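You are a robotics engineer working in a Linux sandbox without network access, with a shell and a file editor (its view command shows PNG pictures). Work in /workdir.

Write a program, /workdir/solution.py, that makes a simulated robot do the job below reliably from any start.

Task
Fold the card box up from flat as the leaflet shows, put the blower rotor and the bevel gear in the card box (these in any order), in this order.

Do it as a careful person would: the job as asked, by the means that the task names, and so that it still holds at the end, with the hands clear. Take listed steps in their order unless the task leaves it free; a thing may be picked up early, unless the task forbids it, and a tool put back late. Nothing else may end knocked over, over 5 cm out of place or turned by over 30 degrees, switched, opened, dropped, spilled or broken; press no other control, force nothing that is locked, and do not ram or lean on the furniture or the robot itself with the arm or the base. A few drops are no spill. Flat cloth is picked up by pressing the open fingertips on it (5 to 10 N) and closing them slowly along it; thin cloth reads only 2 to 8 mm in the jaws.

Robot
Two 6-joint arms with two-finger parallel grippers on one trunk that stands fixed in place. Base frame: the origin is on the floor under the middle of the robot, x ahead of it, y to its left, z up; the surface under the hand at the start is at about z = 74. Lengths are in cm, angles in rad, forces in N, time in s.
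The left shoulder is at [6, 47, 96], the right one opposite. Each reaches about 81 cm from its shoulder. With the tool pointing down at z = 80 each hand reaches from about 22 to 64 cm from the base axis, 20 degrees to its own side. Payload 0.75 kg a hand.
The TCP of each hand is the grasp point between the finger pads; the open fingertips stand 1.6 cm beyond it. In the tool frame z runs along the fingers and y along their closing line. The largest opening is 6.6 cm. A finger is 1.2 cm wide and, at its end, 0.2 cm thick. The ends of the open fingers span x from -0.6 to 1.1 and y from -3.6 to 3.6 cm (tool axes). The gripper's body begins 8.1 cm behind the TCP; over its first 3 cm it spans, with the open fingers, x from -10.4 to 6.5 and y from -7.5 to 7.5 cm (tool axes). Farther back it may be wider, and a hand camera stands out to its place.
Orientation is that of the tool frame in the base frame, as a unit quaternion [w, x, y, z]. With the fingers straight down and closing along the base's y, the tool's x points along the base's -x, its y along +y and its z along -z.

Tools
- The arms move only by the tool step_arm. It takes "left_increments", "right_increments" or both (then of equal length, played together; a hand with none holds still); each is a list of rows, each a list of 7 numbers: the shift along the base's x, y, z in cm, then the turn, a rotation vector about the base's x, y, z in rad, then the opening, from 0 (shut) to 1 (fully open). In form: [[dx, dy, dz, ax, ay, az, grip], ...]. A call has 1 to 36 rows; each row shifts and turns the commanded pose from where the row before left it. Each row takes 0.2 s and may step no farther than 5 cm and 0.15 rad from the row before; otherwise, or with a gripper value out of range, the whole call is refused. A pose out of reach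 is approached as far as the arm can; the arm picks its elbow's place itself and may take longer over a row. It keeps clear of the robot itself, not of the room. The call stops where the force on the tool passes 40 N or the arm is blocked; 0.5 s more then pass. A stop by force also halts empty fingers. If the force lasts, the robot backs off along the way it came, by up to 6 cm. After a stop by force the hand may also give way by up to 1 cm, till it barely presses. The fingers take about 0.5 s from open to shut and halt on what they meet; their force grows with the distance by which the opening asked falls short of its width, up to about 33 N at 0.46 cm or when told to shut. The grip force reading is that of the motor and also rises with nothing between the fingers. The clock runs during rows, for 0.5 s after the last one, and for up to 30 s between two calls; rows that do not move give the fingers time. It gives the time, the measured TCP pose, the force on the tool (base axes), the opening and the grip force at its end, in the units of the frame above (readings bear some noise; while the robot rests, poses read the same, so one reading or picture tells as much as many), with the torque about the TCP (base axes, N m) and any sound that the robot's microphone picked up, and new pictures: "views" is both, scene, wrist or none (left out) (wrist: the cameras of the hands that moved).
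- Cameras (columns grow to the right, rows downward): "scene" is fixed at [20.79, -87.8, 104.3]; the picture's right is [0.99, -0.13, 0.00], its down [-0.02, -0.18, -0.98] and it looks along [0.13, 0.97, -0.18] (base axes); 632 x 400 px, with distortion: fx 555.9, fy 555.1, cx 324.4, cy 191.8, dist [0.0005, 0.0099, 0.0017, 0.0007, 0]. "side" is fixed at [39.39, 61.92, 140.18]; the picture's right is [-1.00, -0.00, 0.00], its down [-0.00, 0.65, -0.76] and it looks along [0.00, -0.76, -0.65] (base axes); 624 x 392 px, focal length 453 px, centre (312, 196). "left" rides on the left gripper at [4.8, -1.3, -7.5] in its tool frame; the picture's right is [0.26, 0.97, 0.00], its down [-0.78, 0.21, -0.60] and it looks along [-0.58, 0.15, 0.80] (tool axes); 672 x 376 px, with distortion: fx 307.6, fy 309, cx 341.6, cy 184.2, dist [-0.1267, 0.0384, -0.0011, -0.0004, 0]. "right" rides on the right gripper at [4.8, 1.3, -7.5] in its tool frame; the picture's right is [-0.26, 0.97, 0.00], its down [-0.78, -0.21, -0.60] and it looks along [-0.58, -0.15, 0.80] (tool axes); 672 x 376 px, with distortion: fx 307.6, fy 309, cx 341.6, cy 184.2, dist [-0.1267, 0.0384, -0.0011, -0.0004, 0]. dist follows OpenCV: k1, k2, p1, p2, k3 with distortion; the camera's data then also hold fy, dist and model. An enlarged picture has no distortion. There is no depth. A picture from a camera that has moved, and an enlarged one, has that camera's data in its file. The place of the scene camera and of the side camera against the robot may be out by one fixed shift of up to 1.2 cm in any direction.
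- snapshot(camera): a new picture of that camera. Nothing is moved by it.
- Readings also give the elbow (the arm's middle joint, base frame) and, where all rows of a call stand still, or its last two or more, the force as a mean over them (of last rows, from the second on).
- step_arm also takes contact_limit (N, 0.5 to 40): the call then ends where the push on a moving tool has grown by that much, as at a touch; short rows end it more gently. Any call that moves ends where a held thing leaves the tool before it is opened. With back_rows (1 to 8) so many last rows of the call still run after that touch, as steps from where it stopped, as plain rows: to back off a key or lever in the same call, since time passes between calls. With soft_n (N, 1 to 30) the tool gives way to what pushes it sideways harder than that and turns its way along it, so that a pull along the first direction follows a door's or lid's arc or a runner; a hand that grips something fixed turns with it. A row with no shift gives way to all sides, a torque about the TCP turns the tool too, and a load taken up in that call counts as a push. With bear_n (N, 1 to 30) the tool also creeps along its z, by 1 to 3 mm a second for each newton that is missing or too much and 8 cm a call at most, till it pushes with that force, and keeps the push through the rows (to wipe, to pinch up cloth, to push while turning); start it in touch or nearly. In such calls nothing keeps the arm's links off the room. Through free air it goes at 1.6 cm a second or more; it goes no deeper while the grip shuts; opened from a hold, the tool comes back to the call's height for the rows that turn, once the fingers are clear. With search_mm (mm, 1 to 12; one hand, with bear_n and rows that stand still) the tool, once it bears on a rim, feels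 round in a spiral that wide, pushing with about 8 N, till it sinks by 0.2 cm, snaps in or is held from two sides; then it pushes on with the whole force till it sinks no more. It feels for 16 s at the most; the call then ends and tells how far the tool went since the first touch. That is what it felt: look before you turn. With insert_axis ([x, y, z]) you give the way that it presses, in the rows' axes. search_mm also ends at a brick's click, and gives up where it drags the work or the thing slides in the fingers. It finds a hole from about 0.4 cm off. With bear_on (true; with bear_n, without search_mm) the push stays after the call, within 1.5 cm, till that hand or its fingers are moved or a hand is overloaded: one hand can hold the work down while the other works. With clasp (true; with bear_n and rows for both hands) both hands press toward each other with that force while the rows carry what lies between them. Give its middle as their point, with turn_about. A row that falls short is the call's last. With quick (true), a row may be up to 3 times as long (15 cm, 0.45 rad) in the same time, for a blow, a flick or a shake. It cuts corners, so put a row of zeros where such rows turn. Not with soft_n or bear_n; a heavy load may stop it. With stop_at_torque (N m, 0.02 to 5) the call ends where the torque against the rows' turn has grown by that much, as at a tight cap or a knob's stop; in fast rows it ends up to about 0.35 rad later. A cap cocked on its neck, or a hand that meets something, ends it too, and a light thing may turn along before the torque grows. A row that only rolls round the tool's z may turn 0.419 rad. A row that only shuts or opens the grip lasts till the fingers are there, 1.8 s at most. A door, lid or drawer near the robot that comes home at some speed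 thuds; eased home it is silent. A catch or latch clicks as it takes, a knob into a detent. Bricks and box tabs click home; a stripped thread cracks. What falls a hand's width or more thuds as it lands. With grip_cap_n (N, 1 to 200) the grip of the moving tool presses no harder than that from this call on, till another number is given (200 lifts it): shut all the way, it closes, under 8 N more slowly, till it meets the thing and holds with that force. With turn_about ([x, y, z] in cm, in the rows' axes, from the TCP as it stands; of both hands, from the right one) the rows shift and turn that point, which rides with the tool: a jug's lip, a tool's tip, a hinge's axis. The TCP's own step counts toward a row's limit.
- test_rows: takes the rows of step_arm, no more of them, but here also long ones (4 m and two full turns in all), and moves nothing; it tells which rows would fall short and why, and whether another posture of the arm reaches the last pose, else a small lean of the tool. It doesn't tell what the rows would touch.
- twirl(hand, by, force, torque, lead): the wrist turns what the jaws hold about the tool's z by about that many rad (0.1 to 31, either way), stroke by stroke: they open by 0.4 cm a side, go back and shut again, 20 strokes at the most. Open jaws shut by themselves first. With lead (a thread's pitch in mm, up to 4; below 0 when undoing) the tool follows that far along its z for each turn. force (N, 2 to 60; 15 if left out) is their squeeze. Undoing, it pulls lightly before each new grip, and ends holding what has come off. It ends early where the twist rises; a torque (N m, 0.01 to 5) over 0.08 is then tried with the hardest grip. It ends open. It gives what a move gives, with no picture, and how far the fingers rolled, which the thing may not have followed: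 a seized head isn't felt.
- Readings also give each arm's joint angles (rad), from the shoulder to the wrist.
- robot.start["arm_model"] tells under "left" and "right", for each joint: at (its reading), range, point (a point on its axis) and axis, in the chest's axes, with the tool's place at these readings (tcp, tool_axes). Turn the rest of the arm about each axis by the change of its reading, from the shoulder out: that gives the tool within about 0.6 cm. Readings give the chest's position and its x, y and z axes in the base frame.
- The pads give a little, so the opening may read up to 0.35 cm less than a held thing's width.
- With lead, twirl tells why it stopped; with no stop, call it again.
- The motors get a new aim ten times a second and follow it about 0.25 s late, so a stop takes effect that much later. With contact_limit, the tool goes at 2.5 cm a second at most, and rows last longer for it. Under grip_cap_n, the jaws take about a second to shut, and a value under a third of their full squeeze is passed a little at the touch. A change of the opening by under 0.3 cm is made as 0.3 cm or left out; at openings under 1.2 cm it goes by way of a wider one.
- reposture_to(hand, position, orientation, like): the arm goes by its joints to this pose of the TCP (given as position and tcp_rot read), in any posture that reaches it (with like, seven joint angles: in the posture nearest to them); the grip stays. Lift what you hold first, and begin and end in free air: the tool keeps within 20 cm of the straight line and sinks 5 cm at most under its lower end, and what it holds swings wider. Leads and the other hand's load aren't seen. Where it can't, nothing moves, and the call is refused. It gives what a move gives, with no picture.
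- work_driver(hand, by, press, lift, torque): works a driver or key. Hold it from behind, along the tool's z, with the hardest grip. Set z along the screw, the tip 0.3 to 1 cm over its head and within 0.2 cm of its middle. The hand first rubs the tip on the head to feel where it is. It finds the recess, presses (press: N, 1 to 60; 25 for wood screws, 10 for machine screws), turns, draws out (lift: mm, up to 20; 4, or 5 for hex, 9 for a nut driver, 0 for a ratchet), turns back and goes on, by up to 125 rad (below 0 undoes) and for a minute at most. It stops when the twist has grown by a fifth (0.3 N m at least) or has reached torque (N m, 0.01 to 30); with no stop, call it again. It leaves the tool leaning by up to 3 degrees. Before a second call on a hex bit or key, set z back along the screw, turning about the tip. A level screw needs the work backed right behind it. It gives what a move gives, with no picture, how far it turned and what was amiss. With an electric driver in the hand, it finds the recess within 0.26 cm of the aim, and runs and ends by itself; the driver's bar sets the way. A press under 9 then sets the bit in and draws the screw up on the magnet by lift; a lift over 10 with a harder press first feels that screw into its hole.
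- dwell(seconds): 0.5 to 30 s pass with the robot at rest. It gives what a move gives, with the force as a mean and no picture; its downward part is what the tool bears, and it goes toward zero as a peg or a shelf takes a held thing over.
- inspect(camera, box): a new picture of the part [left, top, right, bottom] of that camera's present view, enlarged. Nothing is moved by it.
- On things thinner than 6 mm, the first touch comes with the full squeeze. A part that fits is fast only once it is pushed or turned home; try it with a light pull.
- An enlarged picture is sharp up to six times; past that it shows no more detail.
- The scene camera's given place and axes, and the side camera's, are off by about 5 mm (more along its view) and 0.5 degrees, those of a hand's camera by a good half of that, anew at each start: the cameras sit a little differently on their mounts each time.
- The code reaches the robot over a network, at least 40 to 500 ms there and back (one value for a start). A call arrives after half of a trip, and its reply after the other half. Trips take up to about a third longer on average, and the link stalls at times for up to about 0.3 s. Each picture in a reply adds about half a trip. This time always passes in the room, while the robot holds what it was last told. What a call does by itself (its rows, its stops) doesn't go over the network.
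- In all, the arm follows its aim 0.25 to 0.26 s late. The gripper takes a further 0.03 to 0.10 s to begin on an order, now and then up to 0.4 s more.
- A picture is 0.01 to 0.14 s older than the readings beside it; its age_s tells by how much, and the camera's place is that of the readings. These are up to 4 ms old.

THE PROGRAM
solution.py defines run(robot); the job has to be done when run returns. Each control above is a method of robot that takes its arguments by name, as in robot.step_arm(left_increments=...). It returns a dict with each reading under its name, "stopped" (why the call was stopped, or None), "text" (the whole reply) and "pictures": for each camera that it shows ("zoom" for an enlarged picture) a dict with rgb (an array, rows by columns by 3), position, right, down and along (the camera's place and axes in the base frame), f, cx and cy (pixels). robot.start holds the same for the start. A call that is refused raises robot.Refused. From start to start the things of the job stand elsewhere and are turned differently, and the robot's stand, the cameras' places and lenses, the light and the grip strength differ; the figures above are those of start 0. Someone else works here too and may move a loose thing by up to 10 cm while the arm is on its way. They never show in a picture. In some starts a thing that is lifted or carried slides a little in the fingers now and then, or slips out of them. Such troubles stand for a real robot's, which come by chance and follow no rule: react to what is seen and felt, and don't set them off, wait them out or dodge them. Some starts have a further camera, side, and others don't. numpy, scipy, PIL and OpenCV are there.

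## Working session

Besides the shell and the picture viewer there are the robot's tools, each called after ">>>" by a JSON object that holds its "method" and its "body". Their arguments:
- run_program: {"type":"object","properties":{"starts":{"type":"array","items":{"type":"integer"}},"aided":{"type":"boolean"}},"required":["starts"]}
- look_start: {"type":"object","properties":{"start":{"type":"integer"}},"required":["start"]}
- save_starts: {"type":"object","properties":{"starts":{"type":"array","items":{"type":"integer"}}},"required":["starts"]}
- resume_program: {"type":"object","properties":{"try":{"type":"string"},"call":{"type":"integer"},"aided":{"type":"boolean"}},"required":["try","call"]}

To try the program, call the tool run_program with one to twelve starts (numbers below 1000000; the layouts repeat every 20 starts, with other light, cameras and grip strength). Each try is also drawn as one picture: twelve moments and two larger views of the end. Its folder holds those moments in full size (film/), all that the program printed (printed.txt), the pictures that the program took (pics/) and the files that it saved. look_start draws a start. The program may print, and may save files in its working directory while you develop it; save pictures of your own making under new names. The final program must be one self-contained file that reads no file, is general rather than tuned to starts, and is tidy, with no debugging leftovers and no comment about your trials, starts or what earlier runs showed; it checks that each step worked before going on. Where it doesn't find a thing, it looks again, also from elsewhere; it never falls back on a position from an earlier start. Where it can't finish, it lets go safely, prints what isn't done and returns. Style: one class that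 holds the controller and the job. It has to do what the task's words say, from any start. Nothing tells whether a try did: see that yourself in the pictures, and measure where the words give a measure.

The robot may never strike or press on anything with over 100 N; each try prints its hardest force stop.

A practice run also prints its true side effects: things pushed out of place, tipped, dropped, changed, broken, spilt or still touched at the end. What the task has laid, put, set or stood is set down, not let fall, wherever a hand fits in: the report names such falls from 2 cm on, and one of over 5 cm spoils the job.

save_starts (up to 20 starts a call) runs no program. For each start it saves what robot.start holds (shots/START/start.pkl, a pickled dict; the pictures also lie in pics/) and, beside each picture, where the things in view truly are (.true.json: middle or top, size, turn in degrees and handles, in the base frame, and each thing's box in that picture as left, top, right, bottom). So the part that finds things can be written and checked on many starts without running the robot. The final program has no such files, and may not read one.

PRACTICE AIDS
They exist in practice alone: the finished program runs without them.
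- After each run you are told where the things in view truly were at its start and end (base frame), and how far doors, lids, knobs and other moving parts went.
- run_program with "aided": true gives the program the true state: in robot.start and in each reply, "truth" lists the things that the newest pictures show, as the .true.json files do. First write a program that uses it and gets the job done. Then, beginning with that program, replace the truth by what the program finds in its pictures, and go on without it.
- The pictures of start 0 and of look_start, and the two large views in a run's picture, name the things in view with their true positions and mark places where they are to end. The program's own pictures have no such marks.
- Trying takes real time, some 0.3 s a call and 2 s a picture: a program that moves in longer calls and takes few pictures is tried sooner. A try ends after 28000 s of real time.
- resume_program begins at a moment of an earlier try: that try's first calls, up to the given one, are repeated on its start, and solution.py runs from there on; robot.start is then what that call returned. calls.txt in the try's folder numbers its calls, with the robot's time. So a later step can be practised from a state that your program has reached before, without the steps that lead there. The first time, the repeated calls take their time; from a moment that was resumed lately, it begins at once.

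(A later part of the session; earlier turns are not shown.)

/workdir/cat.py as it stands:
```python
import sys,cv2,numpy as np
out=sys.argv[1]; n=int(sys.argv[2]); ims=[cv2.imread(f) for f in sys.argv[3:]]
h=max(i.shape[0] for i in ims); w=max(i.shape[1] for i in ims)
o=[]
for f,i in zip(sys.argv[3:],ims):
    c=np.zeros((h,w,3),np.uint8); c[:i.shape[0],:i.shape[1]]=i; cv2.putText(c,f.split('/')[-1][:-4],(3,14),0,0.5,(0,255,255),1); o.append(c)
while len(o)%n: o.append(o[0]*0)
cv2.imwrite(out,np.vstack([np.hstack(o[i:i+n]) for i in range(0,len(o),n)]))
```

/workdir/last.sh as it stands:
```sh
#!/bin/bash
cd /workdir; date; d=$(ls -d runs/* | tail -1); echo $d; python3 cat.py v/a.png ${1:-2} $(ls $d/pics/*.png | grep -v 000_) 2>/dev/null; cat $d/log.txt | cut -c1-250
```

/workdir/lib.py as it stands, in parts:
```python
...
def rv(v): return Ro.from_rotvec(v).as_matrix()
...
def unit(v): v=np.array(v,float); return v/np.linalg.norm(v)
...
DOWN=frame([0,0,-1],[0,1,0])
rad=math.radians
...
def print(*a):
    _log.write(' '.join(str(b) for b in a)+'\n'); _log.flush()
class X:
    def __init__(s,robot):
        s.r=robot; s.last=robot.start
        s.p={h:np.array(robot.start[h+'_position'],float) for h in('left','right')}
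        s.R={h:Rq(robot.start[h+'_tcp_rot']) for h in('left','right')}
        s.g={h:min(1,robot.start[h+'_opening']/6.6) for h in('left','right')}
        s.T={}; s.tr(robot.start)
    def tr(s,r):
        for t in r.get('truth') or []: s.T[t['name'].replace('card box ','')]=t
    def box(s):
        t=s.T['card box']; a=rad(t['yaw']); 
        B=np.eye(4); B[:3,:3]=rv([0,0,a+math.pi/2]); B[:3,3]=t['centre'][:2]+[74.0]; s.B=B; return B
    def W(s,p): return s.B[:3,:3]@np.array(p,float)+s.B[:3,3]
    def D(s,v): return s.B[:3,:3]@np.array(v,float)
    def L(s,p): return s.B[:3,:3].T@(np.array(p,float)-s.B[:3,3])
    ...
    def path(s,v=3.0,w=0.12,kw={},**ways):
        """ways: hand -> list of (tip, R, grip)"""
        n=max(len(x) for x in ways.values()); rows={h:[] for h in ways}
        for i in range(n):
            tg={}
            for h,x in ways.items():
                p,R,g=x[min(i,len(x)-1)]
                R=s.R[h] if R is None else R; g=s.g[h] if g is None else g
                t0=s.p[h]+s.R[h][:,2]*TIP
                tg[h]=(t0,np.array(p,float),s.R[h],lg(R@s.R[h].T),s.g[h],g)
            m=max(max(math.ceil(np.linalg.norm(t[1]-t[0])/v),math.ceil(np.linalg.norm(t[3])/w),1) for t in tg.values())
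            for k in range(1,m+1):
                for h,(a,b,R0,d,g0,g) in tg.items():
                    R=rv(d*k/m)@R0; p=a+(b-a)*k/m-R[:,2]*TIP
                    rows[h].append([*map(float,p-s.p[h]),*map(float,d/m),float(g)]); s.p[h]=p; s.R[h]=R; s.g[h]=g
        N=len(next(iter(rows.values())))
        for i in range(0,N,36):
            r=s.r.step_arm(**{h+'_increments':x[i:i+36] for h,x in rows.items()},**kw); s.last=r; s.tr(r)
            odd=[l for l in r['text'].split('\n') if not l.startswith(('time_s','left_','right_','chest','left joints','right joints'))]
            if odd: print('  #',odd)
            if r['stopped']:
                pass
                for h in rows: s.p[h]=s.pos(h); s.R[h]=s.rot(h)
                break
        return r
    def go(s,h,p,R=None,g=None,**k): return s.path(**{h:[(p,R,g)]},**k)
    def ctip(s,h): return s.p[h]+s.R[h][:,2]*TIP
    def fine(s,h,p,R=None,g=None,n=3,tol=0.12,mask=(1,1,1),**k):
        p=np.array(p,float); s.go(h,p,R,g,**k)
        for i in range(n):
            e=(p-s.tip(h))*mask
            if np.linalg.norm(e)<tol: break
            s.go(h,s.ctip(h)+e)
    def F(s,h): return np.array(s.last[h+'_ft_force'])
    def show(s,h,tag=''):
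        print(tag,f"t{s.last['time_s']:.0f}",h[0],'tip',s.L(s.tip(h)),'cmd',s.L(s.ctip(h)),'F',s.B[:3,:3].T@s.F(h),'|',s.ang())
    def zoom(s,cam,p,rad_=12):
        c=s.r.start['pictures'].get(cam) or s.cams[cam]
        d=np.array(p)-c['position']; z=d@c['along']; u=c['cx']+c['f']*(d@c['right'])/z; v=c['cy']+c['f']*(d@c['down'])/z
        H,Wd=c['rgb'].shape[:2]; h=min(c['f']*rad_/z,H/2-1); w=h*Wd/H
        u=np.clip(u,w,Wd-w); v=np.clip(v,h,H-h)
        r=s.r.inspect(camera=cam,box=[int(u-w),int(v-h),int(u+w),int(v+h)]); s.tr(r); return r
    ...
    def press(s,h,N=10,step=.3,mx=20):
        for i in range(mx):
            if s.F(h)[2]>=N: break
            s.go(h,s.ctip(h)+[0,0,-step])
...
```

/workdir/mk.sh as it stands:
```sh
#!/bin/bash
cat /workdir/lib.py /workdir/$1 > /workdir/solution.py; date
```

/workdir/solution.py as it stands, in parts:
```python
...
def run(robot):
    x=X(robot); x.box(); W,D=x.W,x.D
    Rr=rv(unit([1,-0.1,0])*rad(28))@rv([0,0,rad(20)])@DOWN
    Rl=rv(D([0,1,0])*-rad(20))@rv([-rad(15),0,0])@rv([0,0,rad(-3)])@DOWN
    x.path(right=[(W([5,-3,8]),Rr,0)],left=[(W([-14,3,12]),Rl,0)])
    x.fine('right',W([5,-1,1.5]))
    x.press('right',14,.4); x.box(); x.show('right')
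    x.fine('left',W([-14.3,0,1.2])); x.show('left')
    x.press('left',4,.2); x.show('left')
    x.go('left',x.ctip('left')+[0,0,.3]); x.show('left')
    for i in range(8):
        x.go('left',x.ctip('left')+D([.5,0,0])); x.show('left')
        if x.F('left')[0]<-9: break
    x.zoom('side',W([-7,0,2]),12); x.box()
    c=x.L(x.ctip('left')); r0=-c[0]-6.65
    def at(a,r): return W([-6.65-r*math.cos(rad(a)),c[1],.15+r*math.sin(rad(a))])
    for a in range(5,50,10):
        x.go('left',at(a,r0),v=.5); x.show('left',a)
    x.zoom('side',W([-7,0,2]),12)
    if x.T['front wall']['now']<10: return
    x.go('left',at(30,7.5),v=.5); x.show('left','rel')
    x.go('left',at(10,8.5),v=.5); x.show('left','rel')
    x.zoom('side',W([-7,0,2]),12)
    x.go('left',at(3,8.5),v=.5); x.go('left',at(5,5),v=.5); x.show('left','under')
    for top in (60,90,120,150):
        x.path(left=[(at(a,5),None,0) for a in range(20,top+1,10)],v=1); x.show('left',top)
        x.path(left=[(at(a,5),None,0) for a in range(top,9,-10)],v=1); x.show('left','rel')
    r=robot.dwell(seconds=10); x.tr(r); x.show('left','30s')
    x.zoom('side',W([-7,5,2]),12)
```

```bash
/workdir/last.sh
```

```text
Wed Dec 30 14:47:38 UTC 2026
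runs/008_start6
  # ['right hand out of reach, approached as far as the arm can: row 3 (row 3: joint 2 at its end (1 is at the shoulder); short by 0.6 cm and 0.0 rad)']
  # ['right hand out of reach, approached as far as the arm can: row 1 (row 1: joint 2 at its end (1 is at the shoulder); short by 0.9 cm and 0.0 rad)']
  # ['right hand out of reach, approached as far as the arm can: row 1 (row 1: joint 2 at its end (1 is at the shoulder); short by 0.8 cm and 0.0 rad)']
  # ['right hand out of reach, approached as far as the arm can: row 1 (row 1: joint 2 at its end (1 is at the shoulder); short by 0.7 cm and 0.0 rad)']
  # ['right hand out of reach, approached as far as the arm can: row 1 (row 1: joint 2 at its end (1 is at the shoulder); short by 0.5 cm and 0.0 rad)']
  # ['right hand out of reach, approached as far as the arm can: row 1 (row 1: joint 2 at its end (1 is at the shoulder); short by 0.5 cm and 0.0 rad)']
  # ['right hand out of reach, approached as far as the arm can: row 1 (row 1: joint 2 at its end (1 is at the shoulder); short by 0.5 cm and 0.0 rad)']
 t20 r tip [ 4.6  -1.55 -0.3 ] cmd [ 5.35  1.08 -4.42] F [ 2.51  1.73 14.4 ] |  box[42.2, 9.9, 74.1] -93 t0
 t22 l tip [-14.3    0.     1.08] cmd [-14.22  -0.74   0.63] F [-0.56  2.97  3.2 ] |  box[42.2, 9.9, 74.1] -93 t0
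 t26 l tip [-14.25  -0.26   0.55] cmd [-14.22  -0.74  -0.37] F [-3.92  6.1  10.9 ] |  box[42.2, 10.0, 74.1] -93 t0
 t27 l tip [-14.26  -0.25   0.55] cmd [-14.22  -0.74  -0.07] F [-0.44  2.58  4.6 ] |  box[42.2, 10.0, 74.1] -93 t0
 t28 l tip [-14.23  -0.27   0.56] cmd [-13.72  -0.74  -0.07] F [-3.19  3.54  3.8 ] |  box[42.2, 10.0, 74.1] -93 t0
 t29 l tip [-14.16  -0.33   0.57] cmd [-13.22  -0.74  -0.07] F [-6.97  6.94  7.3 ] |  box[42.2, 10.0, 74.1] -93 t0
 t30 l tip [-13.93  -0.5    0.58] cmd [-12.72  -0.74  -0.07] F [-10.15   8.38  10.8 ] |  box[42.2, 10.0, 74.1] -93 t0
5 t31 l tip [-13.5   -0.51   0.66] cmd [-12.69  -0.84   0.68] F [-1.14 -1.26 -2.9 ] |  box[42.3, 10.0, 74.1] -93 t0
15 t32 l tip [-13.11  -0.15   1.51] cmd [-12.51  -0.84   1.72] F [ 0.87 -1.26 -4.7 ] |  box[42.3, 10.0, 74.1] -93 t0
25 t33 l tip [-12.9    0.03   2.35] cmd [-12.15  -0.84   2.71] F [-0.74  0.66 -3.  ] |  box[42.3, 10.0, 74.1] -93 t0
35 t34 l tip [-12.32  -0.07   3.25] cmd [-11.62  -0.84   3.63] F [-0.08 -0.3  -4.1 ] |  box[42.3, 10.0, 74.1] -93 t0
45 t36 l tip [-11.64  -0.05   3.93] cmd [-10.94  -0.84   4.44] F [-0.24  0.79 -4.4 ] |  box[42.3, 10.0, 74.1] -93 t0
```

View /workdir/v/a.png

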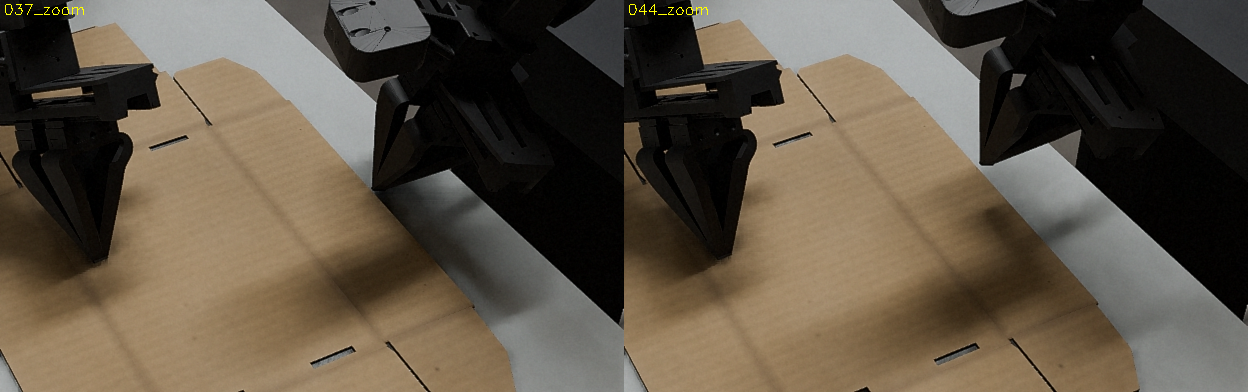

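```bash
cd /workdir; cat > e2.py <<'E'
def run(robot):
    x=X(robot); x.box(); W,D=x.W,x.D
    Rr=rv(unit([1,-0.5,0])*rad(30))@rv([0,0,rad(50)])@DOWN
    Rl=rv(D([0,1,0])*-rad(18))@rv([0,0,rad(-98)])@DOWN
    x.path(right=[(W([5,-3,8]),Rr,0)],left=[(W([-14,5,12]),Rl,0)])
    x.fine('right',W([5,0,1.5]))
    x.press('right',14,.4); x.box(); x.show('right')
    x.fine('left',W([-14.0,1,1.2])); x.show('left')
    x.press('left',4,.2); x.show('left')
    x.go('left',x.ctip('left')+[0,0,.4]); x.show('left')
    for i in range(8):
        x.go('left',x.ctip('left')+D([.5,0,0.05])); x.show('left')
        if x.F('left')[0]<-11: break
    x.zoom('scene',W([-7,0,2]),12); x.box()
    c=x.L(x.ctip('left')); r0=-c[0]-6.65
    def at(a,r): return W([-6.65-r*math.cos(rad(a)),c[1],.15+r*math.sin(rad(a))])
    for a in range(5,50,10):
        x.go('left',at(a,r0-.3),v=.5); x.show('left',a)
    x.zoom('scene',W([-7,0,2]),12)
    if 'front wall' in x.T and x.T['front wall']['now']<10: return
    x.go('left',at(30,7.0),v=.5); x.show('left','rel')
    x.go('left',at(10,7.8),v=.5); x.show('left','rel')
    x.zoom('scene',W([-7,0,2]),12)
    x.go('left',at(3,7.8),v=.5); x.go('left',at(5,5),v=.5); x.show('left','under')
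    for top in (60,90,120,150):
        x.path(left=[(at(a,5),None,0) for a in range(20,top+1,10)],v=1); x.show('left',top)
        x.path(left=[(at(a,5),None,0) for a in range(top,9,-10)],v=1); x.show('left','rel')
    r=robot.dwell(seconds=10); x.tr(r); x.show('left','30s')
    x.zoom('scene',W([-7,5,2]),12)
E
./mk.sh e2.py
```

```text
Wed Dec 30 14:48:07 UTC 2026
```

>>> {"method": "run_program", "body": {"starts": [7], "aided": true}}

```text
start 7: the program ran to its end; ended at 45 s after 51 calls; force stops 0; side effects: om box is still touched; picture: runs/009_start7/film.png
truly, at the start (base frame, cm): card box middle [40.1, 1.0, 74.1], turned -98.0 degrees; blower rotor middle [27.1, -32.9, 75.7], turned -64.0 degrees; card box inside top [40.5, 0.9, 74.3], turned -98.0 degrees; bevel gear middle [34.3, -29.4, 75.6], turned -64.0 degrees; order tray middle [30.7, -31.2, 74.6], turned -64.0 degrees; card box front wall middle [30.4, 2.3, 74.1], turned to 0.0 degrees (shut 90.0, open 0.0); card box right inner wall middle [37.2, -19.8, 74.1], turned to 0.0 degrees (shut 90.0, open 0.0); card box right front ear middle [28.7, -11.1, 74.1], turned to 0.0 degrees (shut 90.0, open 0.0); card box right wall top middle [37.7, -16.4, 74.1], turned to 0.0 degrees (shut 90.0, open 0.0); card box left front ear middle [32.4, 15.7, 74.1], turned to 0.0 degrees (shut 90.0, open 0.0); folded teal t-shirt middle [57.2, -45.0, 79.2], turned -90.0 degrees; card box right outer wall middle [38.2, -12.9, 74.1], turned to 0.0 degrees (shut 90.0, open 0.0); card box left outer wall middle [42.1, 14.8, 74.1], turned to 0.0 degrees (shut 90.0, open 0.0); folded teal t-shirt middle [58.3, -45.1, 77.1], turned -89.0 degrees; card box back wall middle [49.9, -0.4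, 74.1], turned to 0.0 degrees (shut 90.0, open 0.0); folded teal t-shirt middle [57.4, -44.8, 75.0], turned -91.0 degrees
truly, at the end (base frame, cm): card box middle [40.9, 2.0, 74.1], turned -98.0 degrees; blower rotor middle [27.1, -32.9, 75.7], turned -64.0 degrees; card box inside top [41.3, 2.0, 74.3], turned -98.0 degrees; bevel gear middle [34.3, -29.4, 75.6], turned -64.0 degrees; card box back wall middle [50.7, 0.7, 74.2], turned to 0.0 degrees (shut 90.0, open 0.0); card box front wall middle [31.2, 3.4, 74.2], turned to 0.0 degrees (shut 90.0, open 0.0); card box right back ear middle [48.7, -12.7, 74.2], turned to 0.0 degrees (shut 90.0, open 0.0); card box right outer wall middle [39.0, -11.9, 74.2], turned to 0.0 degrees (shut 90.0, open 0.0); card box left back ear middle [52.4, 14.0, 74.2], turned to 0.0 degrees (shut 90.0, open 0.0); card box left outer wall middle [42.8, 15.9, 74.1], turned to 0.0 degrees (shut 90.0, open 0.0); card box left front ear middle [33.2, 16.7, 74.2], turned to 0.0 degrees (shut 90.0, open 0.0); card box right wall top middle [38.5, -15.3, 74.2], turned to -0.0 degrees (shut 90.0, open 0.0); card box right front ear middle [29.5, -10.0, 74.2], turned to 0.0 degrees (shut 90.0, open 0.0); card box left wall top middle [43.3, 19.3, 74.2], turned to -0.0 degrees (shut 90.0, open 0.0); card box right inner wall middle [38.1, -18.7, 74.2], turned to -0.0 degrees (shut 90.0, open 0.0); card box left inner wall middle [43.8, 22.7, 74.2], turned to -0.0 degrees (shut 90.0, open 0.0)
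truly, parts that move: card box front wall turns from 90 (shut) to 0 (open) degrees: 0 at the start, 0 to 0 on the way, 0 at the end; card box right inner wall turns from 90 (shut) to 0 (open) degrees: 0 at the start, 0 to 0 on the way, -0 at the end; card box right front ear turns from 90 (shut) to 0 (open) degrees: 0 at the start, 0 to 0 on the way, 0 at the end; card box right wall top turns from 90 (shut) to 0 (open) degrees: 0 at the start, 0 to 0 on the way, -0 at the end; card box left front ear turns from 90 (shut) to 0 (open) degrees: 0 at the start, 0 to 0 on the way, 0 at the end; card box right outer wall turns from 90 (shut) to 0 (open) degrees: 0 at the start, 0 to 0 on the way, 0 at the end; card box left outer wall turns from 90 (shut) to 0 (open) degrees: 0 at the start, 0 to 0 on the way, 0 at the end; card box back wall turns from 90 (shut) to 0 (open) degrees: 0 at the start, 0 to 0 on the way, 0 at the end
```

```bash
/workdir/last.sh
```

```text
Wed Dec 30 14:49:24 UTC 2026
runs/009_start7
 t12 r tip [ 5.   -0.01  0.89] cmd [ 4.51 -0.18 -0.62] F [-5.21 -8.2  16.8 ] |  box[40.8, 1.9, 74.1] -98 t0
  # ["left hand out of reach, approached as far as the arm can: row 4 (row 4: the arm would meet the robot's body; short by 1.3 cm and 0.0 rad)"]
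  # ["left hand out of reach, approached as far as the arm can: row 1 (row 1: the arm would meet the robot's body; short by 2.0 cm and 0.0 rad)"]
  # ["left hand out of reach, approached as far as the arm can: row 1 (row 1: the arm would meet the robot's body; short by 1.9 cm and 0.0 rad)"]
  # ["left hand out of reach, approached as far as the arm can: row 1 (row 1: the arm would meet the robot's body; short by 1.9 cm and 0.0 rad)"]
 t16 l tip [-14.3    2.28   2.59] cmd [-13.02  -3.    -3.05] F [-2.11  6.37  2.6 ] |  box[40.9, 1.9, 74.1] -98 t0
 t31 l tip [-14.27   2.02   2.61] cmd [-13.02  -3.    -7.05] F [-0.74  2.42  2.9 ] |  box[40.9, 2.0, 74.1] -98 t0
 t32 l tip [-14.34   2.16   2.58] cmd [-13.02  -3.    -6.65] F [-0.7   2.12  0.1 ] |  box[40.9, 2.0, 74.1] -98 t0
 t33 l tip [-14.32   2.12   2.63] cmd [-12.52  -3.    -6.6 ] F [-2.51  3.48 -0.1 ] |  box[40.9, 2.0, 74.1] -98 t0
 t34 l tip [-13.74   2.06   2.91] cmd [-12.02  -3.    -6.55] F [-3.19  4.7   0.1 ] |  box[40.9, 2.0, 74.1] -98 t0
 t34 l tip [-13.23   1.88   3.1 ] cmd [-11.52  -3.    -6.5 ] F [-3.14  5.11  0.3 ] |  box[40.9, 2.0, 74.1] -98 t0
 t35 l tip [-12.72   2.02   3.11] cmd [-11.02  -3.    -6.45] F [-3.58  5.35  1.5 ] |  box[40.9, 2.0, 74.1] -98 t0
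 t36 l tip [-12.13   1.91   3.2 ] cmd [-10.52  -3.    -6.4 ] F [-4.3   5.45  0.4 ] |  box[40.9, 2.0, 74.1] -98 t0
 t37 l tip [-11.68   1.89   3.19] cmd [-10.02  -3.    -6.35] F [-3.65  4.43  1.7 ] |  box[40.9, 2.0, 74.1] -98 t0
 t37 l tip [-11.25   1.99   3.3 ] cmd [-9.52 -3.   -6.3 ] F [-4.27  5.96  1.9 ] |  box[40.9, 2.0, 74.1] -98 t0
 t38 l tip [-10.66   1.93   3.24] cmd [-9.02 -3.   -6.25] F [-3.23  5.    1.4 ] |  box[40.9, 2.0, 74.1] -98 t0
5 t42 l tip [-10.6    1.96   8.5 ] cmd [-8.79 -3.11  0.34] F [-0.52  0.13 -3.5 ] |  box[40.9, 2.0, 74.1] -98 t0
15 t42 l tip [-10.57   1.88   8.88] cmd [-8.73 -3.11  0.71] F [-1.26  0.33 -3.8 ] |  box[40.9, 2.0, 74.1] -98 t0
25 t43 l tip [-10.48   1.88   9.16] cmd [-8.6  -3.11  1.06] F [-0.14  0.28 -4.  ] |  box[40.9, 2.0, 74.1] -98 t0
35 t44 l tip [-10.28   1.94   9.53] cmd [-8.41 -3.11  1.38] F [-0.3  -0.04 -3.6 ] |  box[40.9, 2.0, 74.1] -98 t0
45 t45 l tip [-9.98  1.82  9.93] cmd [-8.17 -3.11  1.67] F [-1.21  0.74 -4.2 ] |  box[40.9, 2.0, 74.1] -98 t0
```

View /workdir/v/a.png

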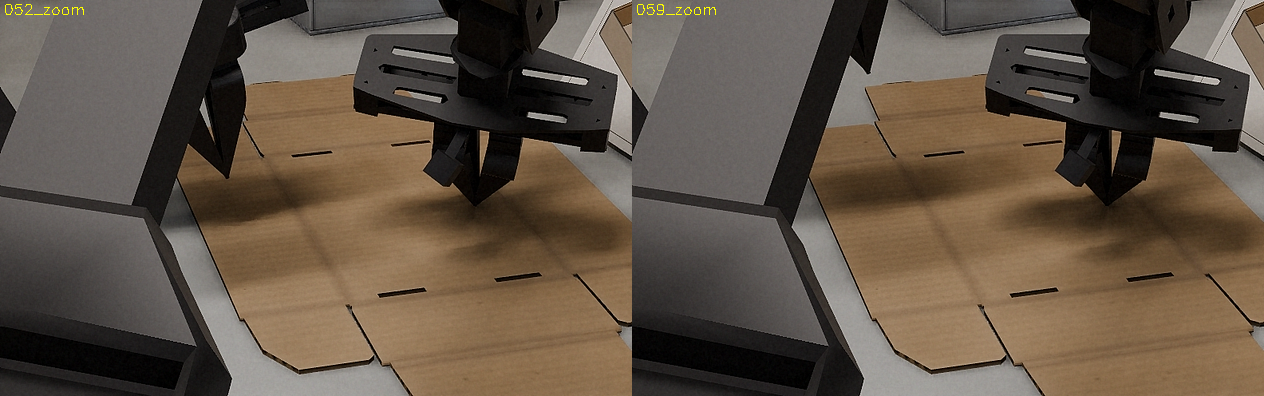

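```bash
cd /workdir; cat > kin.py <<'E'
import numpy as np, math, pickle
from scipy.spatial.transform import Rotation as Ro
from scipy.optimize import least_squares
M=pickle.load(open('/workdir/shots/0/start.pkl','rb'))['arm_model']
def fk(h,q):
    m=M[h]; R=np.eye(3); t=np.zeros(3); pts=[]; ax=[]
    for j,i in enumerate([0,1,3,4,5,6]):
        p=np.array(m['point'][i]); a=np.array(m['axis'][i]); a=a/np.linalg.norm(a)
        pts.append(R@p+t+[0,0,96]); ax.append(R@a)
        r=Ro.from_rotvec(a*(q[j]-m['at'][i])).as_matrix()
        t=t+R@(p-r@p); R=R@r
    return R@np.array(m['tcp'])+t+[0,0,96], R@np.array(m['tool_axes']).T, pts, ax
if __name__=='__main__':
    np.set_printoptions(precision=3,suppress=True)
    for h in M:
        p,R,pts,ax=fk(h,np.zeros(6)); print(h,p,R,np.array(pts),np.array(ax),sep='\n')
    import cv2
    ims=[]
    for i,c in((11,'scene'),(3,'scene'),(10,'side'),(7,'side')):
        s=pickle.load(open(f'shots/{i}/start.pkl','rb'))['pictures'][c]; im=np.clip(s['rgb'][:,:,::-1]*1.8,0,255).astype(np.uint8).copy()
        def pr(P):
            d=np.array(P)-s['position']; z=d@s['along']; return int(s['cx']+s['f']*(d@s['right'])/z),int(s['cy']+s['f']*(d@s['down'])/z)
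        for z,col in((83.3,(0,255,0)),(80,(0,0,255))):
            for y in range(-60,61,4): cv2.circle(im,pr([15,y,z]),1,col,-1)
        ims.append(cv2.resize(im,(632,400)))
    cv2.imwrite('v/a.png',np.vstack([np.hstack(ims[:2]),np.hstack(ims[2:])]))
E
python3 kin.py
```

```text
left
[ 11.948  47.003 175.981]
[[ 1.     0.001 -0.001]
 [-0.001  1.     0.   ]
 [ 0.001  0.     1.   ]]
[[  6.     47.     91.19 ]
 [  6.     47.     96.   ]
 [ 11.951  46.999 126.005]
 [ 11.949  47.001 146.001]
 [ 11.949  47.004 156.005]
 [ 11.948  47.003 166.488]]
[[ 0.  0. -1.]
 [ 0.  1.  0.]
 [ 0.  1.  0.]
 [ 0.  0. -1.]
 [-0.  1.  0.]
 [ 0. -0. -1.]]
right
[ 11.948 -46.998 175.973]
[[ 1.    -0.001 -0.001]
 [ 0.001  1.     0.   ]
 [ 0.001  0.     1.   ]]
[[  6.    -47.     91.2  ]
 [  6.    -47.     96.   ]
 [ 11.953 -46.997 125.997]
 [ 11.948 -46.997 146.002]
 [ 11.951 -47.    155.999]
 [ 11.956 -47.001 166.471]]
[[ 0.  0.  1.]
 [ 0.  1.  0.]
 [ 0.  1. -0.]
 [ 0.  0.  1.]
 [-0.  1.  0.]
 [-0.  0.  1.]]
```

View /workdir/v/a.png

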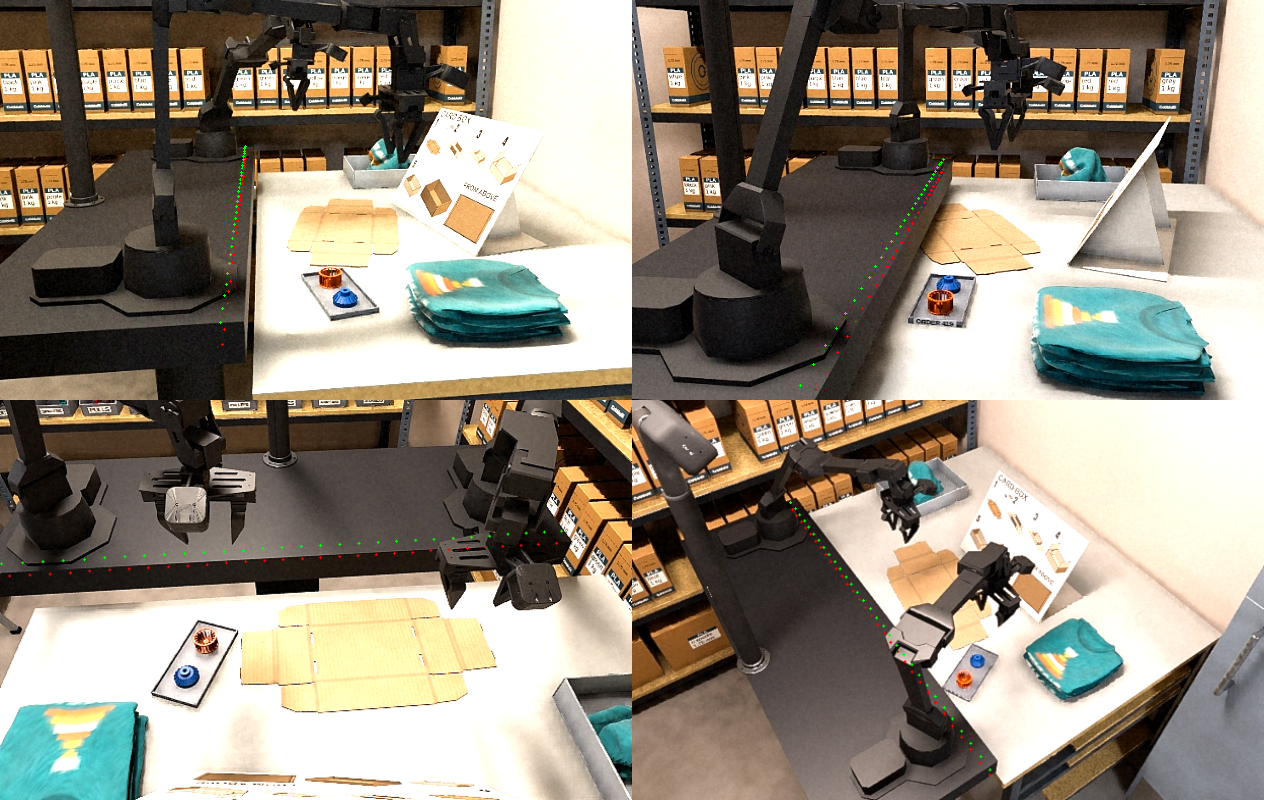

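```bash
cd /workdir; python3 - <<'E'
s=open('lib.py').read()
s=s.replace("            if odd: print('  #',odd)\n","            if odd: print('  #',odd)\n            if 'out of reach' in r['text']: raise SystemExit\n")
s=s.replace("raise SystemExit","raise Short()").replace("class X:","class Short(Exception): pass\nclass X:")
open('lib.py','w').write(s)
E
cat > e2.py <<'E'
def run(robot):
    x=X(robot); x.box(); W,D=x.W,x.D
    Rr=rv(unit([1,-0.5,0])*rad(30))@rv([0,0,rad(50)])@DOWN
    Rl=rv(D([0,1,0])*-rad(18))@rv([0,0,rad(-83)])@DOWN
    x.path(right=[(W([7,-3,8]),Rr,0)],left=[(W([-14,5,12]),Rl,0)])
    x.fine('right',W([8,0,1.5]))
    x.press('right',14,.4); x.box(); x.show('right')
    x.fine('left',W([-14.0,1,1.2])); x.show('left')
    x.press('left',4,.2); x.show('left')
    x.go('left',x.ctip('left')+[0,0,.4]); x.show('left')
    for i in range(8):
        x.go('left',x.ctip('left')+D([.5,0,0.05])); x.show('left')
        if x.F('left')[0]<-11: break
    x.zoom('scene',W([-7,0,2]),12); x.box()
    c=x.L(x.ctip('left')); r0=-c[0]-6.65
    def at(a,r): return W([-6.65-r*math.cos(rad(a)),c[1],.15+r*math.sin(rad(a))])
    for a in range(5,50,10):
        x.go('left',at(a,r0-.3),v=.5); x.show('left',a)
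    x.zoom('scene',W([-7,0,2]),12)
    if 'front wall' in x.T and x.T['front wall']['now']<10: return
    x.go('left',at(30,7.0),v=.5); x.show('left','rel')
    x.go('left',at(10,7.8),v=.5); x.show('left','rel')
    x.zoom('scene',W([-7,0,2]),12)
    x.go('left',at(3,7.8),v=.5); x.go('left',at(5,5),v=.5); x.show('left','under')
    for top in (60,90,120,150):
        x.path(left=[(at(a,5),None,0) for a in range(20,top+1,10)],v=1); x.show('left',top)
        x.path(left=[(at(a,5),None,0) for a in range(top,9,-10)],v=1); x.show('left','rel')
    r=robot.dwell(seconds=10); x.tr(r); x.show('left','30s')
    x.zoom('scene',W([-7,5,2]),12)
E
python3 - <<'E'
s=open('/workdir/e2.py').read()
s=s.replace("Rl=rv(D([0,1,0])*-rad(18))@rv([0,0,rad(-83)])@DOWN","Rl=rv(D([0,1,0])*-rad(10))@rv([0,0,rad(-83)])@DOWN; O=-Rl[:,1]*3.3*np.sign(-Rl[0,1]); W0=W; W=lambda p:W0(p)+O")
s=s.replace("x.path(right=[(W([7,-3,8]),Rr,0)],left=[(W([-14,5,12]),Rl,0)])","x.path(right=[(W0([7,-3,8]),Rr,0)],left=[(W([-14,5,12]),Rl,1)])").replace("W([8,0,1.5])","W0([8,0,1.5])")
s=s.replace("c=x.L(x.ctip('left'))","c=x.L(x.ctip('left')-O)").replace(",None,0)",",None,None)")
s=s.replace("    x.go('left',at(30,7.0),v=.5)","    x.go('left',at(45,7.5),v=.5); x.show('left','rel'); x.go('left',at(45,11),v=1); O=O*0; x.go('left',at(20,9),None,0); x.go('left',at(30,7.5),v=.5)")
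open('/workdir/e2.py','w').write(s)
E
./mk.sh e2.py
```

```text
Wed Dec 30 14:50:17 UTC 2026
```

>>> {"method": "run_program", "body": {"starts": [17], "aided": true}}

```text
start 17: the program ran to its end; ended at 37 s after 42 calls; force stops 0; side effects: om box back is still touched; picture: runs/010_start17/film.png
truly, at the start (base frame, cm): card box middle [42.1, -2.4, 74.1], turned -83.0 degrees; blower rotor middle [34.5, -32.3, 75.7], turned 45.0 degrees; card box inside top [42.5, -2.3, 74.3], turned -83.0 degrees; bevel gear middle [28.9, -26.6, 75.6], turned 45.0 degrees; order tray middle [31.7, -29.4, 74.6], turned 45.0 degrees; card box front wall middle [32.3, -3.6, 74.1], turned to 0.0 degrees (shut 90.0, open 0.0); card box left front ear middle [30.7, 9.7, 74.1], turned to 0.0 degrees (shut 90.0, open 0.0); folded teal t-shirt middle [57.2, -45.0, 79.2], turned -90.0 degrees; card box left outer wall middle [40.2, 11.5, 74.1], turned to 0.0 degrees (shut 90.0, open 0.0); card box right inner wall middle [44.8, -23.1, 74.1], turned to 0.0 degrees (shut 90.0, open 0.0); card box left wall top middle [39.8, 15.0, 74.1], turned to 0.0 degrees (shut 90.0, open 0.0); folded teal t-shirt middle [58.3, -45.1, 77.1], turned -89.0 degrees; card box right wall top middle [44.4, -19.7, 74.1], turned to 0.0 degrees (shut 90.0, open 0.0); folded teal t-shirt middle [57.4, -44.8, 75.0], turned -91.0 degrees; card box back wall middle [51.8, -1.1, 74.1], turned to 0.0 degrees (shut 90.0, open 0.0); card box left inner wall middle [39.3, 18.4, 74.1], turned to 0.0 degrees (shut 90.0, open 0.0)
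truly, at the end (base frame, cm): card box middle [42.7, -1.7, 74.2], turned -82.0 degrees; blower rotor middle [34.5, -32.3, 75.7], turned 45.0 degrees; card box inside top [43.1, -1.7, 74.3], turned -82.0 degrees; bevel gear middle [28.9, -26.6, 75.6], turned 45.0 degrees; card box back wall middle [52.4, -0.5, 74.1], turned to -0.0 degrees (shut 90.0, open 0.0); card box front wall middle [32.9, -3.0, 74.2], turned to -0.0 degrees (shut 90.0, open 0.0); card box right back ear middle [54.0, -13.8, 74.2], turned to 0.0 degrees (shut 90.0, open 0.0); card box left front ear middle [31.3, 10.4, 74.2], turned to 0.0 degrees (shut 90.0, open 0.0); card box right front ear middle [34.8, -16.4, 74.2], turned to 0.0 degrees (shut 90.0, open 0.0); card box left back ear middle [50.5, 12.9, 74.2], turned to 0.0 degrees (shut 90.0, open 0.0); card box right outer wall middle [44.5, -15.6, 74.2], turned to 0.0 degrees (shut 90.0, open 0.0); card box left outer wall middle [40.8, 12.1, 74.2], turned to 0.0 degrees (shut 90.0, open 0.0); card box right wall top middle [45.0, -19.1, 74.2], turned to -0.0 degrees (shut 90.0, open 0.0); box leaflet middle [68.6, 3.5, 87.3], turned -95.0 degrees; card box left wall top middle [40.4, 15.6, 74.2], turned to -0.0 degrees (shut 90.0, open 0.0); card box right inner wall middle [45.4, -22.5, 74.2], turned to -0.0 degrees (shut 90.0, open 0.0)
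truly, parts that move: card box front wall turns from 90 (shut) to 0 (open) degrees: 0 at the start, 0 to 0 on the way, -0 at the end; card box left front ear turns from 90 (shut) to 0 (open) degrees: 0 at the start, 0 to 0 on the way, 0 at the end; card box left outer wall turns from 90 (shut) to 0 (open) degrees: 0 at the start, 0 to 0 on the way, 0 at the end; card box right inner wall turns from 90 (shut) to 0 (open) degrees: 0 at the start, 0 to 0 on the way, -0 at the end; card box left wall top turns from 90 (shut) to 0 (open) degrees: 0 at the start, 0 to 0 on the way, -0 at the end; card box right wall top turns from 90 (shut) to 0 (open) degrees: 0 at the start, 0 to 0 on the way, -0 at the end; card box back wall turns from 90 (shut) to 0 (open) degrees: 0 at the start, 0 to 0 on the way, -0 at the end; card box left inner wall turns from 90 (shut) to 0 (open) degrees: 0 at the start, 0 to 0 on the way, 0 at the end
```

```bash
/workdir/last.sh
```

```text
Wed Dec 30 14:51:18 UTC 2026
runs/010_start17
 t14 r tip [ 8.02 -0.05  0.43] cmd [ 7.53 -0.03 -1.05] F [-7.09 -5.87 16.4 ] |  box[42.6, -1.8, 74.2] -82 t0
 t17 l tip [-10.73   0.82   1.69] cmd [-10.76   0.11   1.64] F [1.29 0.53 0.2 ] |  box[42.6, -1.8, 74.2] -82 t0
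 t25 l tip [-10.75   0.63   0.53] cmd [-10.76   0.11  -0.16] F [-0.22  1.34  6.3 ] |  box[42.6, -1.8, 74.2] -82 t0
 t25 l tip [-10.75   0.63   0.53] cmd [-10.76   0.11   0.24] F [0.92 0.07 2.3 ] |  box[42.6, -1.8, 74.2] -82 t0
 t26 l tip [-10.78   0.74   0.5 ] cmd [-10.26   0.11   0.29] F [-4.18  9.07  1.3 ] |  box[42.6, -1.8, 74.2] -82 t0
 t27 l tip [-10.22   0.82   0.55] cmd [-9.76  0.11  0.34] F [-2.8  10.29  1.5 ] |  box[42.6, -1.8, 74.2] -82 t0
 t28 l tip [-9.73  0.72  0.68] cmd [-9.26  0.11  0.39] F [-2.39 10.33  2.5 ] |  box[42.6, -1.8, 74.2] -82 t0
 t29 l tip [-9.22  0.71  0.71] cmd [-8.76  0.11  0.44] F [-3.25  9.95  2.7 ] |  box[42.6, -1.8, 74.2] -82 t0
 t29 l tip [-9.2   0.61  0.77] cmd [-8.26  0.11  0.49] F [-4.46  9.92  1.7 ] |  box[42.6, -1.8, 74.2] -82 t0
 t30 l tip [-8.37  0.73  0.8 ] cmd [-7.76  0.11  0.54] F [-4.36  9.9   2.  ] |  box[42.6, -1.8, 74.2] -82 t0
 t31 l tip [-8.01  0.64  0.78] cmd [-7.26  0.11  0.59] F [-3.81 10.23  1.6 ] |  box[42.7, -1.8, 74.2] -82 t0
 t32 l tip [-7.49  0.64  0.8 ] cmd [-6.76  0.11  0.64] F [-2.96  9.81  2.5 ] |  box[42.7, -1.8, 74.2] -82 t0
5 t33 l tip [-7.17  0.79  0.93] cmd [-6.55  0.13  1.  ] F [-3.88  9.74  2.  ] |  box[42.7, -1.8, 74.2] -82 t0
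15 t34 l tip [-7.04  0.91  1.1 ] cmd [-6.45  0.13  1.54] F [-2.39  7.41  0.3 ] |  box[42.7, -1.7, 74.2] -82 t0
25 t35 l tip [-6.82  0.95  1.44] cmd [-6.26  0.13  2.06] F [-2.77  5.44 -0.1 ] |  box[42.7, -1.7, 74.2] -82 t0
35 t36 l tip [-6.6   0.99  1.7 ] cmd [-5.99  0.13  2.53] F [-2.51  4.39 -1.8 ] |  box[42.7, -1.7, 74.2] -82 t0
45 t37 l tip [-6.22  1.06  2.  ] cmd [-5.63  0.13  2.96] F [-1.51  4.35 -1.4 ] |  box[42.7, -1.7, 74.2] -82 t0
```

View /workdir/v/a.png

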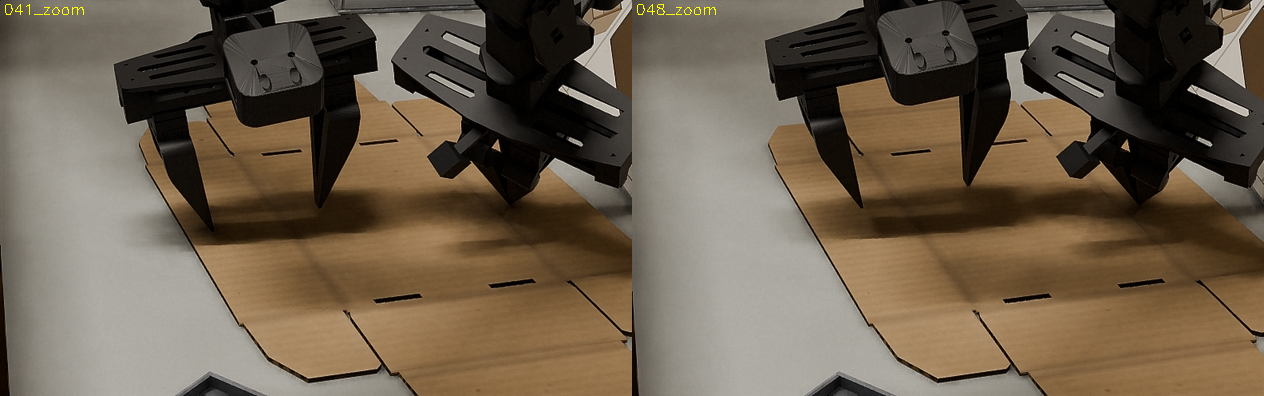

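```bash
cd /workdir; python3 - <<'E'
s=open('/workdir/e2.py').read()
s=s.replace("x.go('left',x.ctip('left')+[0,0,.4]); x.show('left')","x.go('left',x.ctip('left')+[0,0,.05])").replace("D([.5,0,0.05])","D([.5,0,0])").replace("range(8)","range(6)").replace("<-11","<-13")
s=s.replace("W([-14.0,1,1.2])","W([-14.2,2,1.2])").replace("W0([8,0,1.5])","W0([8,1,1.5])")
open('/workdir/e2.py','w').write(s)
E
./mk.sh e2.py
```

```text
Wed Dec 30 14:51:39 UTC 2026
```

>>> {"method": "run_program", "body": {"starts": [17], "aided": true}}

```text
start 17: the program ran to its end; ended at 33 s after 37 calls; force stops 0; side effects: om box front is still touched; om box back is still touched; picture: runs/011_start17/film.png
truly, at the start (base frame, cm): card box middle [42.1, -2.4, 74.1], turned -83.0 degrees; blower rotor middle [34.5, -32.3, 75.7], turned 45.0 degrees; card box inside top [42.5, -2.3, 74.3], turned -83.0 degrees; bevel gear middle [28.9, -26.6, 75.6], turned 45.0 degrees; order tray middle [31.7, -29.4, 74.6], turned 45.0 degrees; card box front wall middle [32.3, -3.6, 74.1], turned to 0.0 degrees (shut 90.0, open 0.0); card box left front ear middle [30.7, 9.7, 74.1], turned to 0.0 degrees (shut 90.0, open 0.0); folded teal t-shirt middle [57.2, -45.0, 79.2], turned -90.0 degrees; card box left outer wall middle [40.2, 11.5, 74.1], turned to 0.0 degrees (shut 90.0, open 0.0); card box right inner wall middle [44.8, -23.1, 74.1], turned to 0.0 degrees (shut 90.0, open 0.0); card box left wall top middle [39.8, 15.0, 74.1], turned to 0.0 degrees (shut 90.0, open 0.0); folded teal t-shirt middle [58.3, -45.1, 77.1], turned -89.0 degrees; card box right wall top middle [44.4, -19.7, 74.1], turned to 0.0 degrees (shut 90.0, open 0.0); folded teal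 t-shirt middle [57.4, -44.8, 75.0], turned -91.0 degrees; card box back wall middle [51.8, -1.1, 74.1], turned to 0.0 degrees (shut 90.0, open 0.0); card box left inner wall middle [39.3, 18.4, 74.1], turned to 0.0 degrees (shut 90.0, open 0.0)
truly, at the end (base frame, cm): card box middle [42.9, -1.6, 74.6], turned -83.0 degrees; blower rotor middle [34.5, -32.3, 75.7], turned 45.0 degrees; card box inside top [43.3, -1.5, 74.7], turned -83.0 degrees; bevel gear middle [28.9, -26.6, 75.6], turned 45.0 degrees; card box front wall middle [33.1, -2.8, 75.2], turned to 0.8 degrees (shut 90.0, open 0.0); card box back wall middle [52.6, -0.4, 74.1], turned to 3.7 degrees (shut 90.0, open 0.0); card box left front ear middle [31.6, 10.6, 75.2], turned to 0.0 degrees (shut 90.0, open 0.0); card box right back ear middle [54.1, -13.7, 74.2], turned to 0.0 degrees (shut 90.0, open 0.0); card box left back ear middle [50.8, 13.0, 74.2], turned to 0.0 degrees (shut 90.0, open 0.0); card box right front ear middle [35.0, -16.2, 75.2], turned to 0.0 degrees (shut 90.0, open 0.0); card box right outer wall middle [44.6, -15.5, 74.6], turned to 0.5 degrees (shut 90.0, open 0.0); card box left outer wall middle [41.1, 12.3, 74.6], turned to 0.5 degrees (shut 90.0, open 0.0); box leaflet middle [68.6, 3.5, 87.3], turned -95.0 degrees; card box right wall top middle [45.1, -18.9, 74.6], turned to 0.0 degrees (shut 90.0, open 0.0); card box left wall top middle [40.7, 15.8, 74.6], turned to 0.0 degrees (shut 90.0, open 0.0); card box right inner wall middle [45.5, -22.3, 74.7], turned to -0.0 degrees (shut 90.0, open 0.0)
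truly, parts that move: card box front wall turns from 90 (shut) to 0 (open) degrees: 0 at the start, 0 to 0.8 on the way, 0.8 at the end; card box left front ear turns from 90 (shut) to 0 (open) degrees: 0 at the start, 0 to 0 on the way, 0 at the end; card box left outer wall turns from 90 (shut) to 0 (open) degrees: 0 at the start, 0 to 0.5 on the way, 0.5 at the end; card box right inner wall turns from 90 (shut) to 0 (open) degrees: 0 at the start, 0 to 0 on the way, -0 at the end; card box left wall top turns from 90 (shut) to 0 (open) degrees: 0 at the start, 0 to 0 on the way, 0 at the end; card box right wall top turns from 90 (shut) to 0 (open) degrees: 0 at the start, 0 to 0 on the way, 0 at the end; card box back wall turns from 90 (shut) to 0 (open) degrees: 0 at the start, 0 to 3.7 on the way, 3.7 at the end; card box left inner wall turns from 90 (shut) to 0 (open) degrees: 0 at the start, 0 to 0 on the way, 0 at the end
```

```bash
/workdir/last.sh
```

```text
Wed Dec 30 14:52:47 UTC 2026
runs/011_start17
 t14 r tip [8.1  0.99 0.43] cmd [ 7.5   0.96 -1.09] F [-7.38 -6.54 15.7 ] |  box[42.6, -1.8, 74.2] -82 t0
 t16 l tip [-10.93   1.88   1.69] cmd [-10.88   0.92   1.49] F [-3.05  9.21  1.9 ] |  box[42.7, -1.7, 74.2] -82 t0
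 t22 l tip [-10.93   1.6    0.51] cmd [-10.88   0.92  -0.11] F [-2.08  4.63  6.4 ] |  box[42.7, -1.7, 74.2] -82 t0
 t24 l tip [-10.92   1.59   0.5 ] cmd [-10.38   0.92  -0.06] F [-4.3  12.52  7.8 ] |  box[42.7, -1.7, 74.2] -82 t0
 t25 l tip [-10.92   1.56   0.5 ] cmd [-9.88  0.92 -0.06] F [-7.   13.41  8.  ] |  box[42.7, -1.7, 74.2] -82 t0
 t25 l tip [-10.82   1.38   0.5 ] cmd [-9.38  0.92 -0.06] F [-6.3  13.41  6.9 ] |  box[42.7, -1.7, 74.2] -82 t0
 t26 l tip [-10.65   1.26   0.48] cmd [-8.88  0.92 -0.06] F [-5.58  9.87  6.1 ] |  box[42.7, -1.7, 74.2] -82 t0
 t27 l tip [-10.28   1.1    0.48] cmd [-8.38  0.92 -0.06] F [-7.42 11.14  6.5 ] |  box[42.7, -1.7, 74.2] -82 t0
 t28 l tip [-9.78  0.99  0.48] cmd [-7.88  0.92 -0.06] F [-7.76 10.89  4.6 ] |  box[42.7, -1.7, 74.2] -82 t0
5 t29 l tip [-9.17  1.34  0.55] cmd [-7.67  0.84  1.1 ] F [-3.9   4.59 -0.1 ] |  box[42.8, -1.6, 74.2] -83 t0
15 t30 l tip [-9.16  1.58  0.62] cmd [-7.54  0.84  1.83] F [-1.95 -0.23 -3.3 ] |  box[42.8, -1.6, 74.2] -83 t0
25 t31 l tip [-9.12  1.61  0.94] cmd [-7.29  0.84  2.54] F [-2.5  -0.56 -4.5 ] | B1 box[42.8, -1.6, 74.3] -83 t1
35 t32 l tip [-9.11  1.56  1.37] cmd [-6.91  0.84  3.18] F [-4.33  0.1  -3.8 ] | B2 box[42.8, -1.6, 74.4] -83 t2
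45 t33 l tip [-9.08  1.53  1.84] cmd [-6.43  0.84  3.76] F [-5.8   1.12 -3.9 ] | F1 B4 Lo0 Ro0 box[42.9, -1.6, 74.6] -83 t4
```

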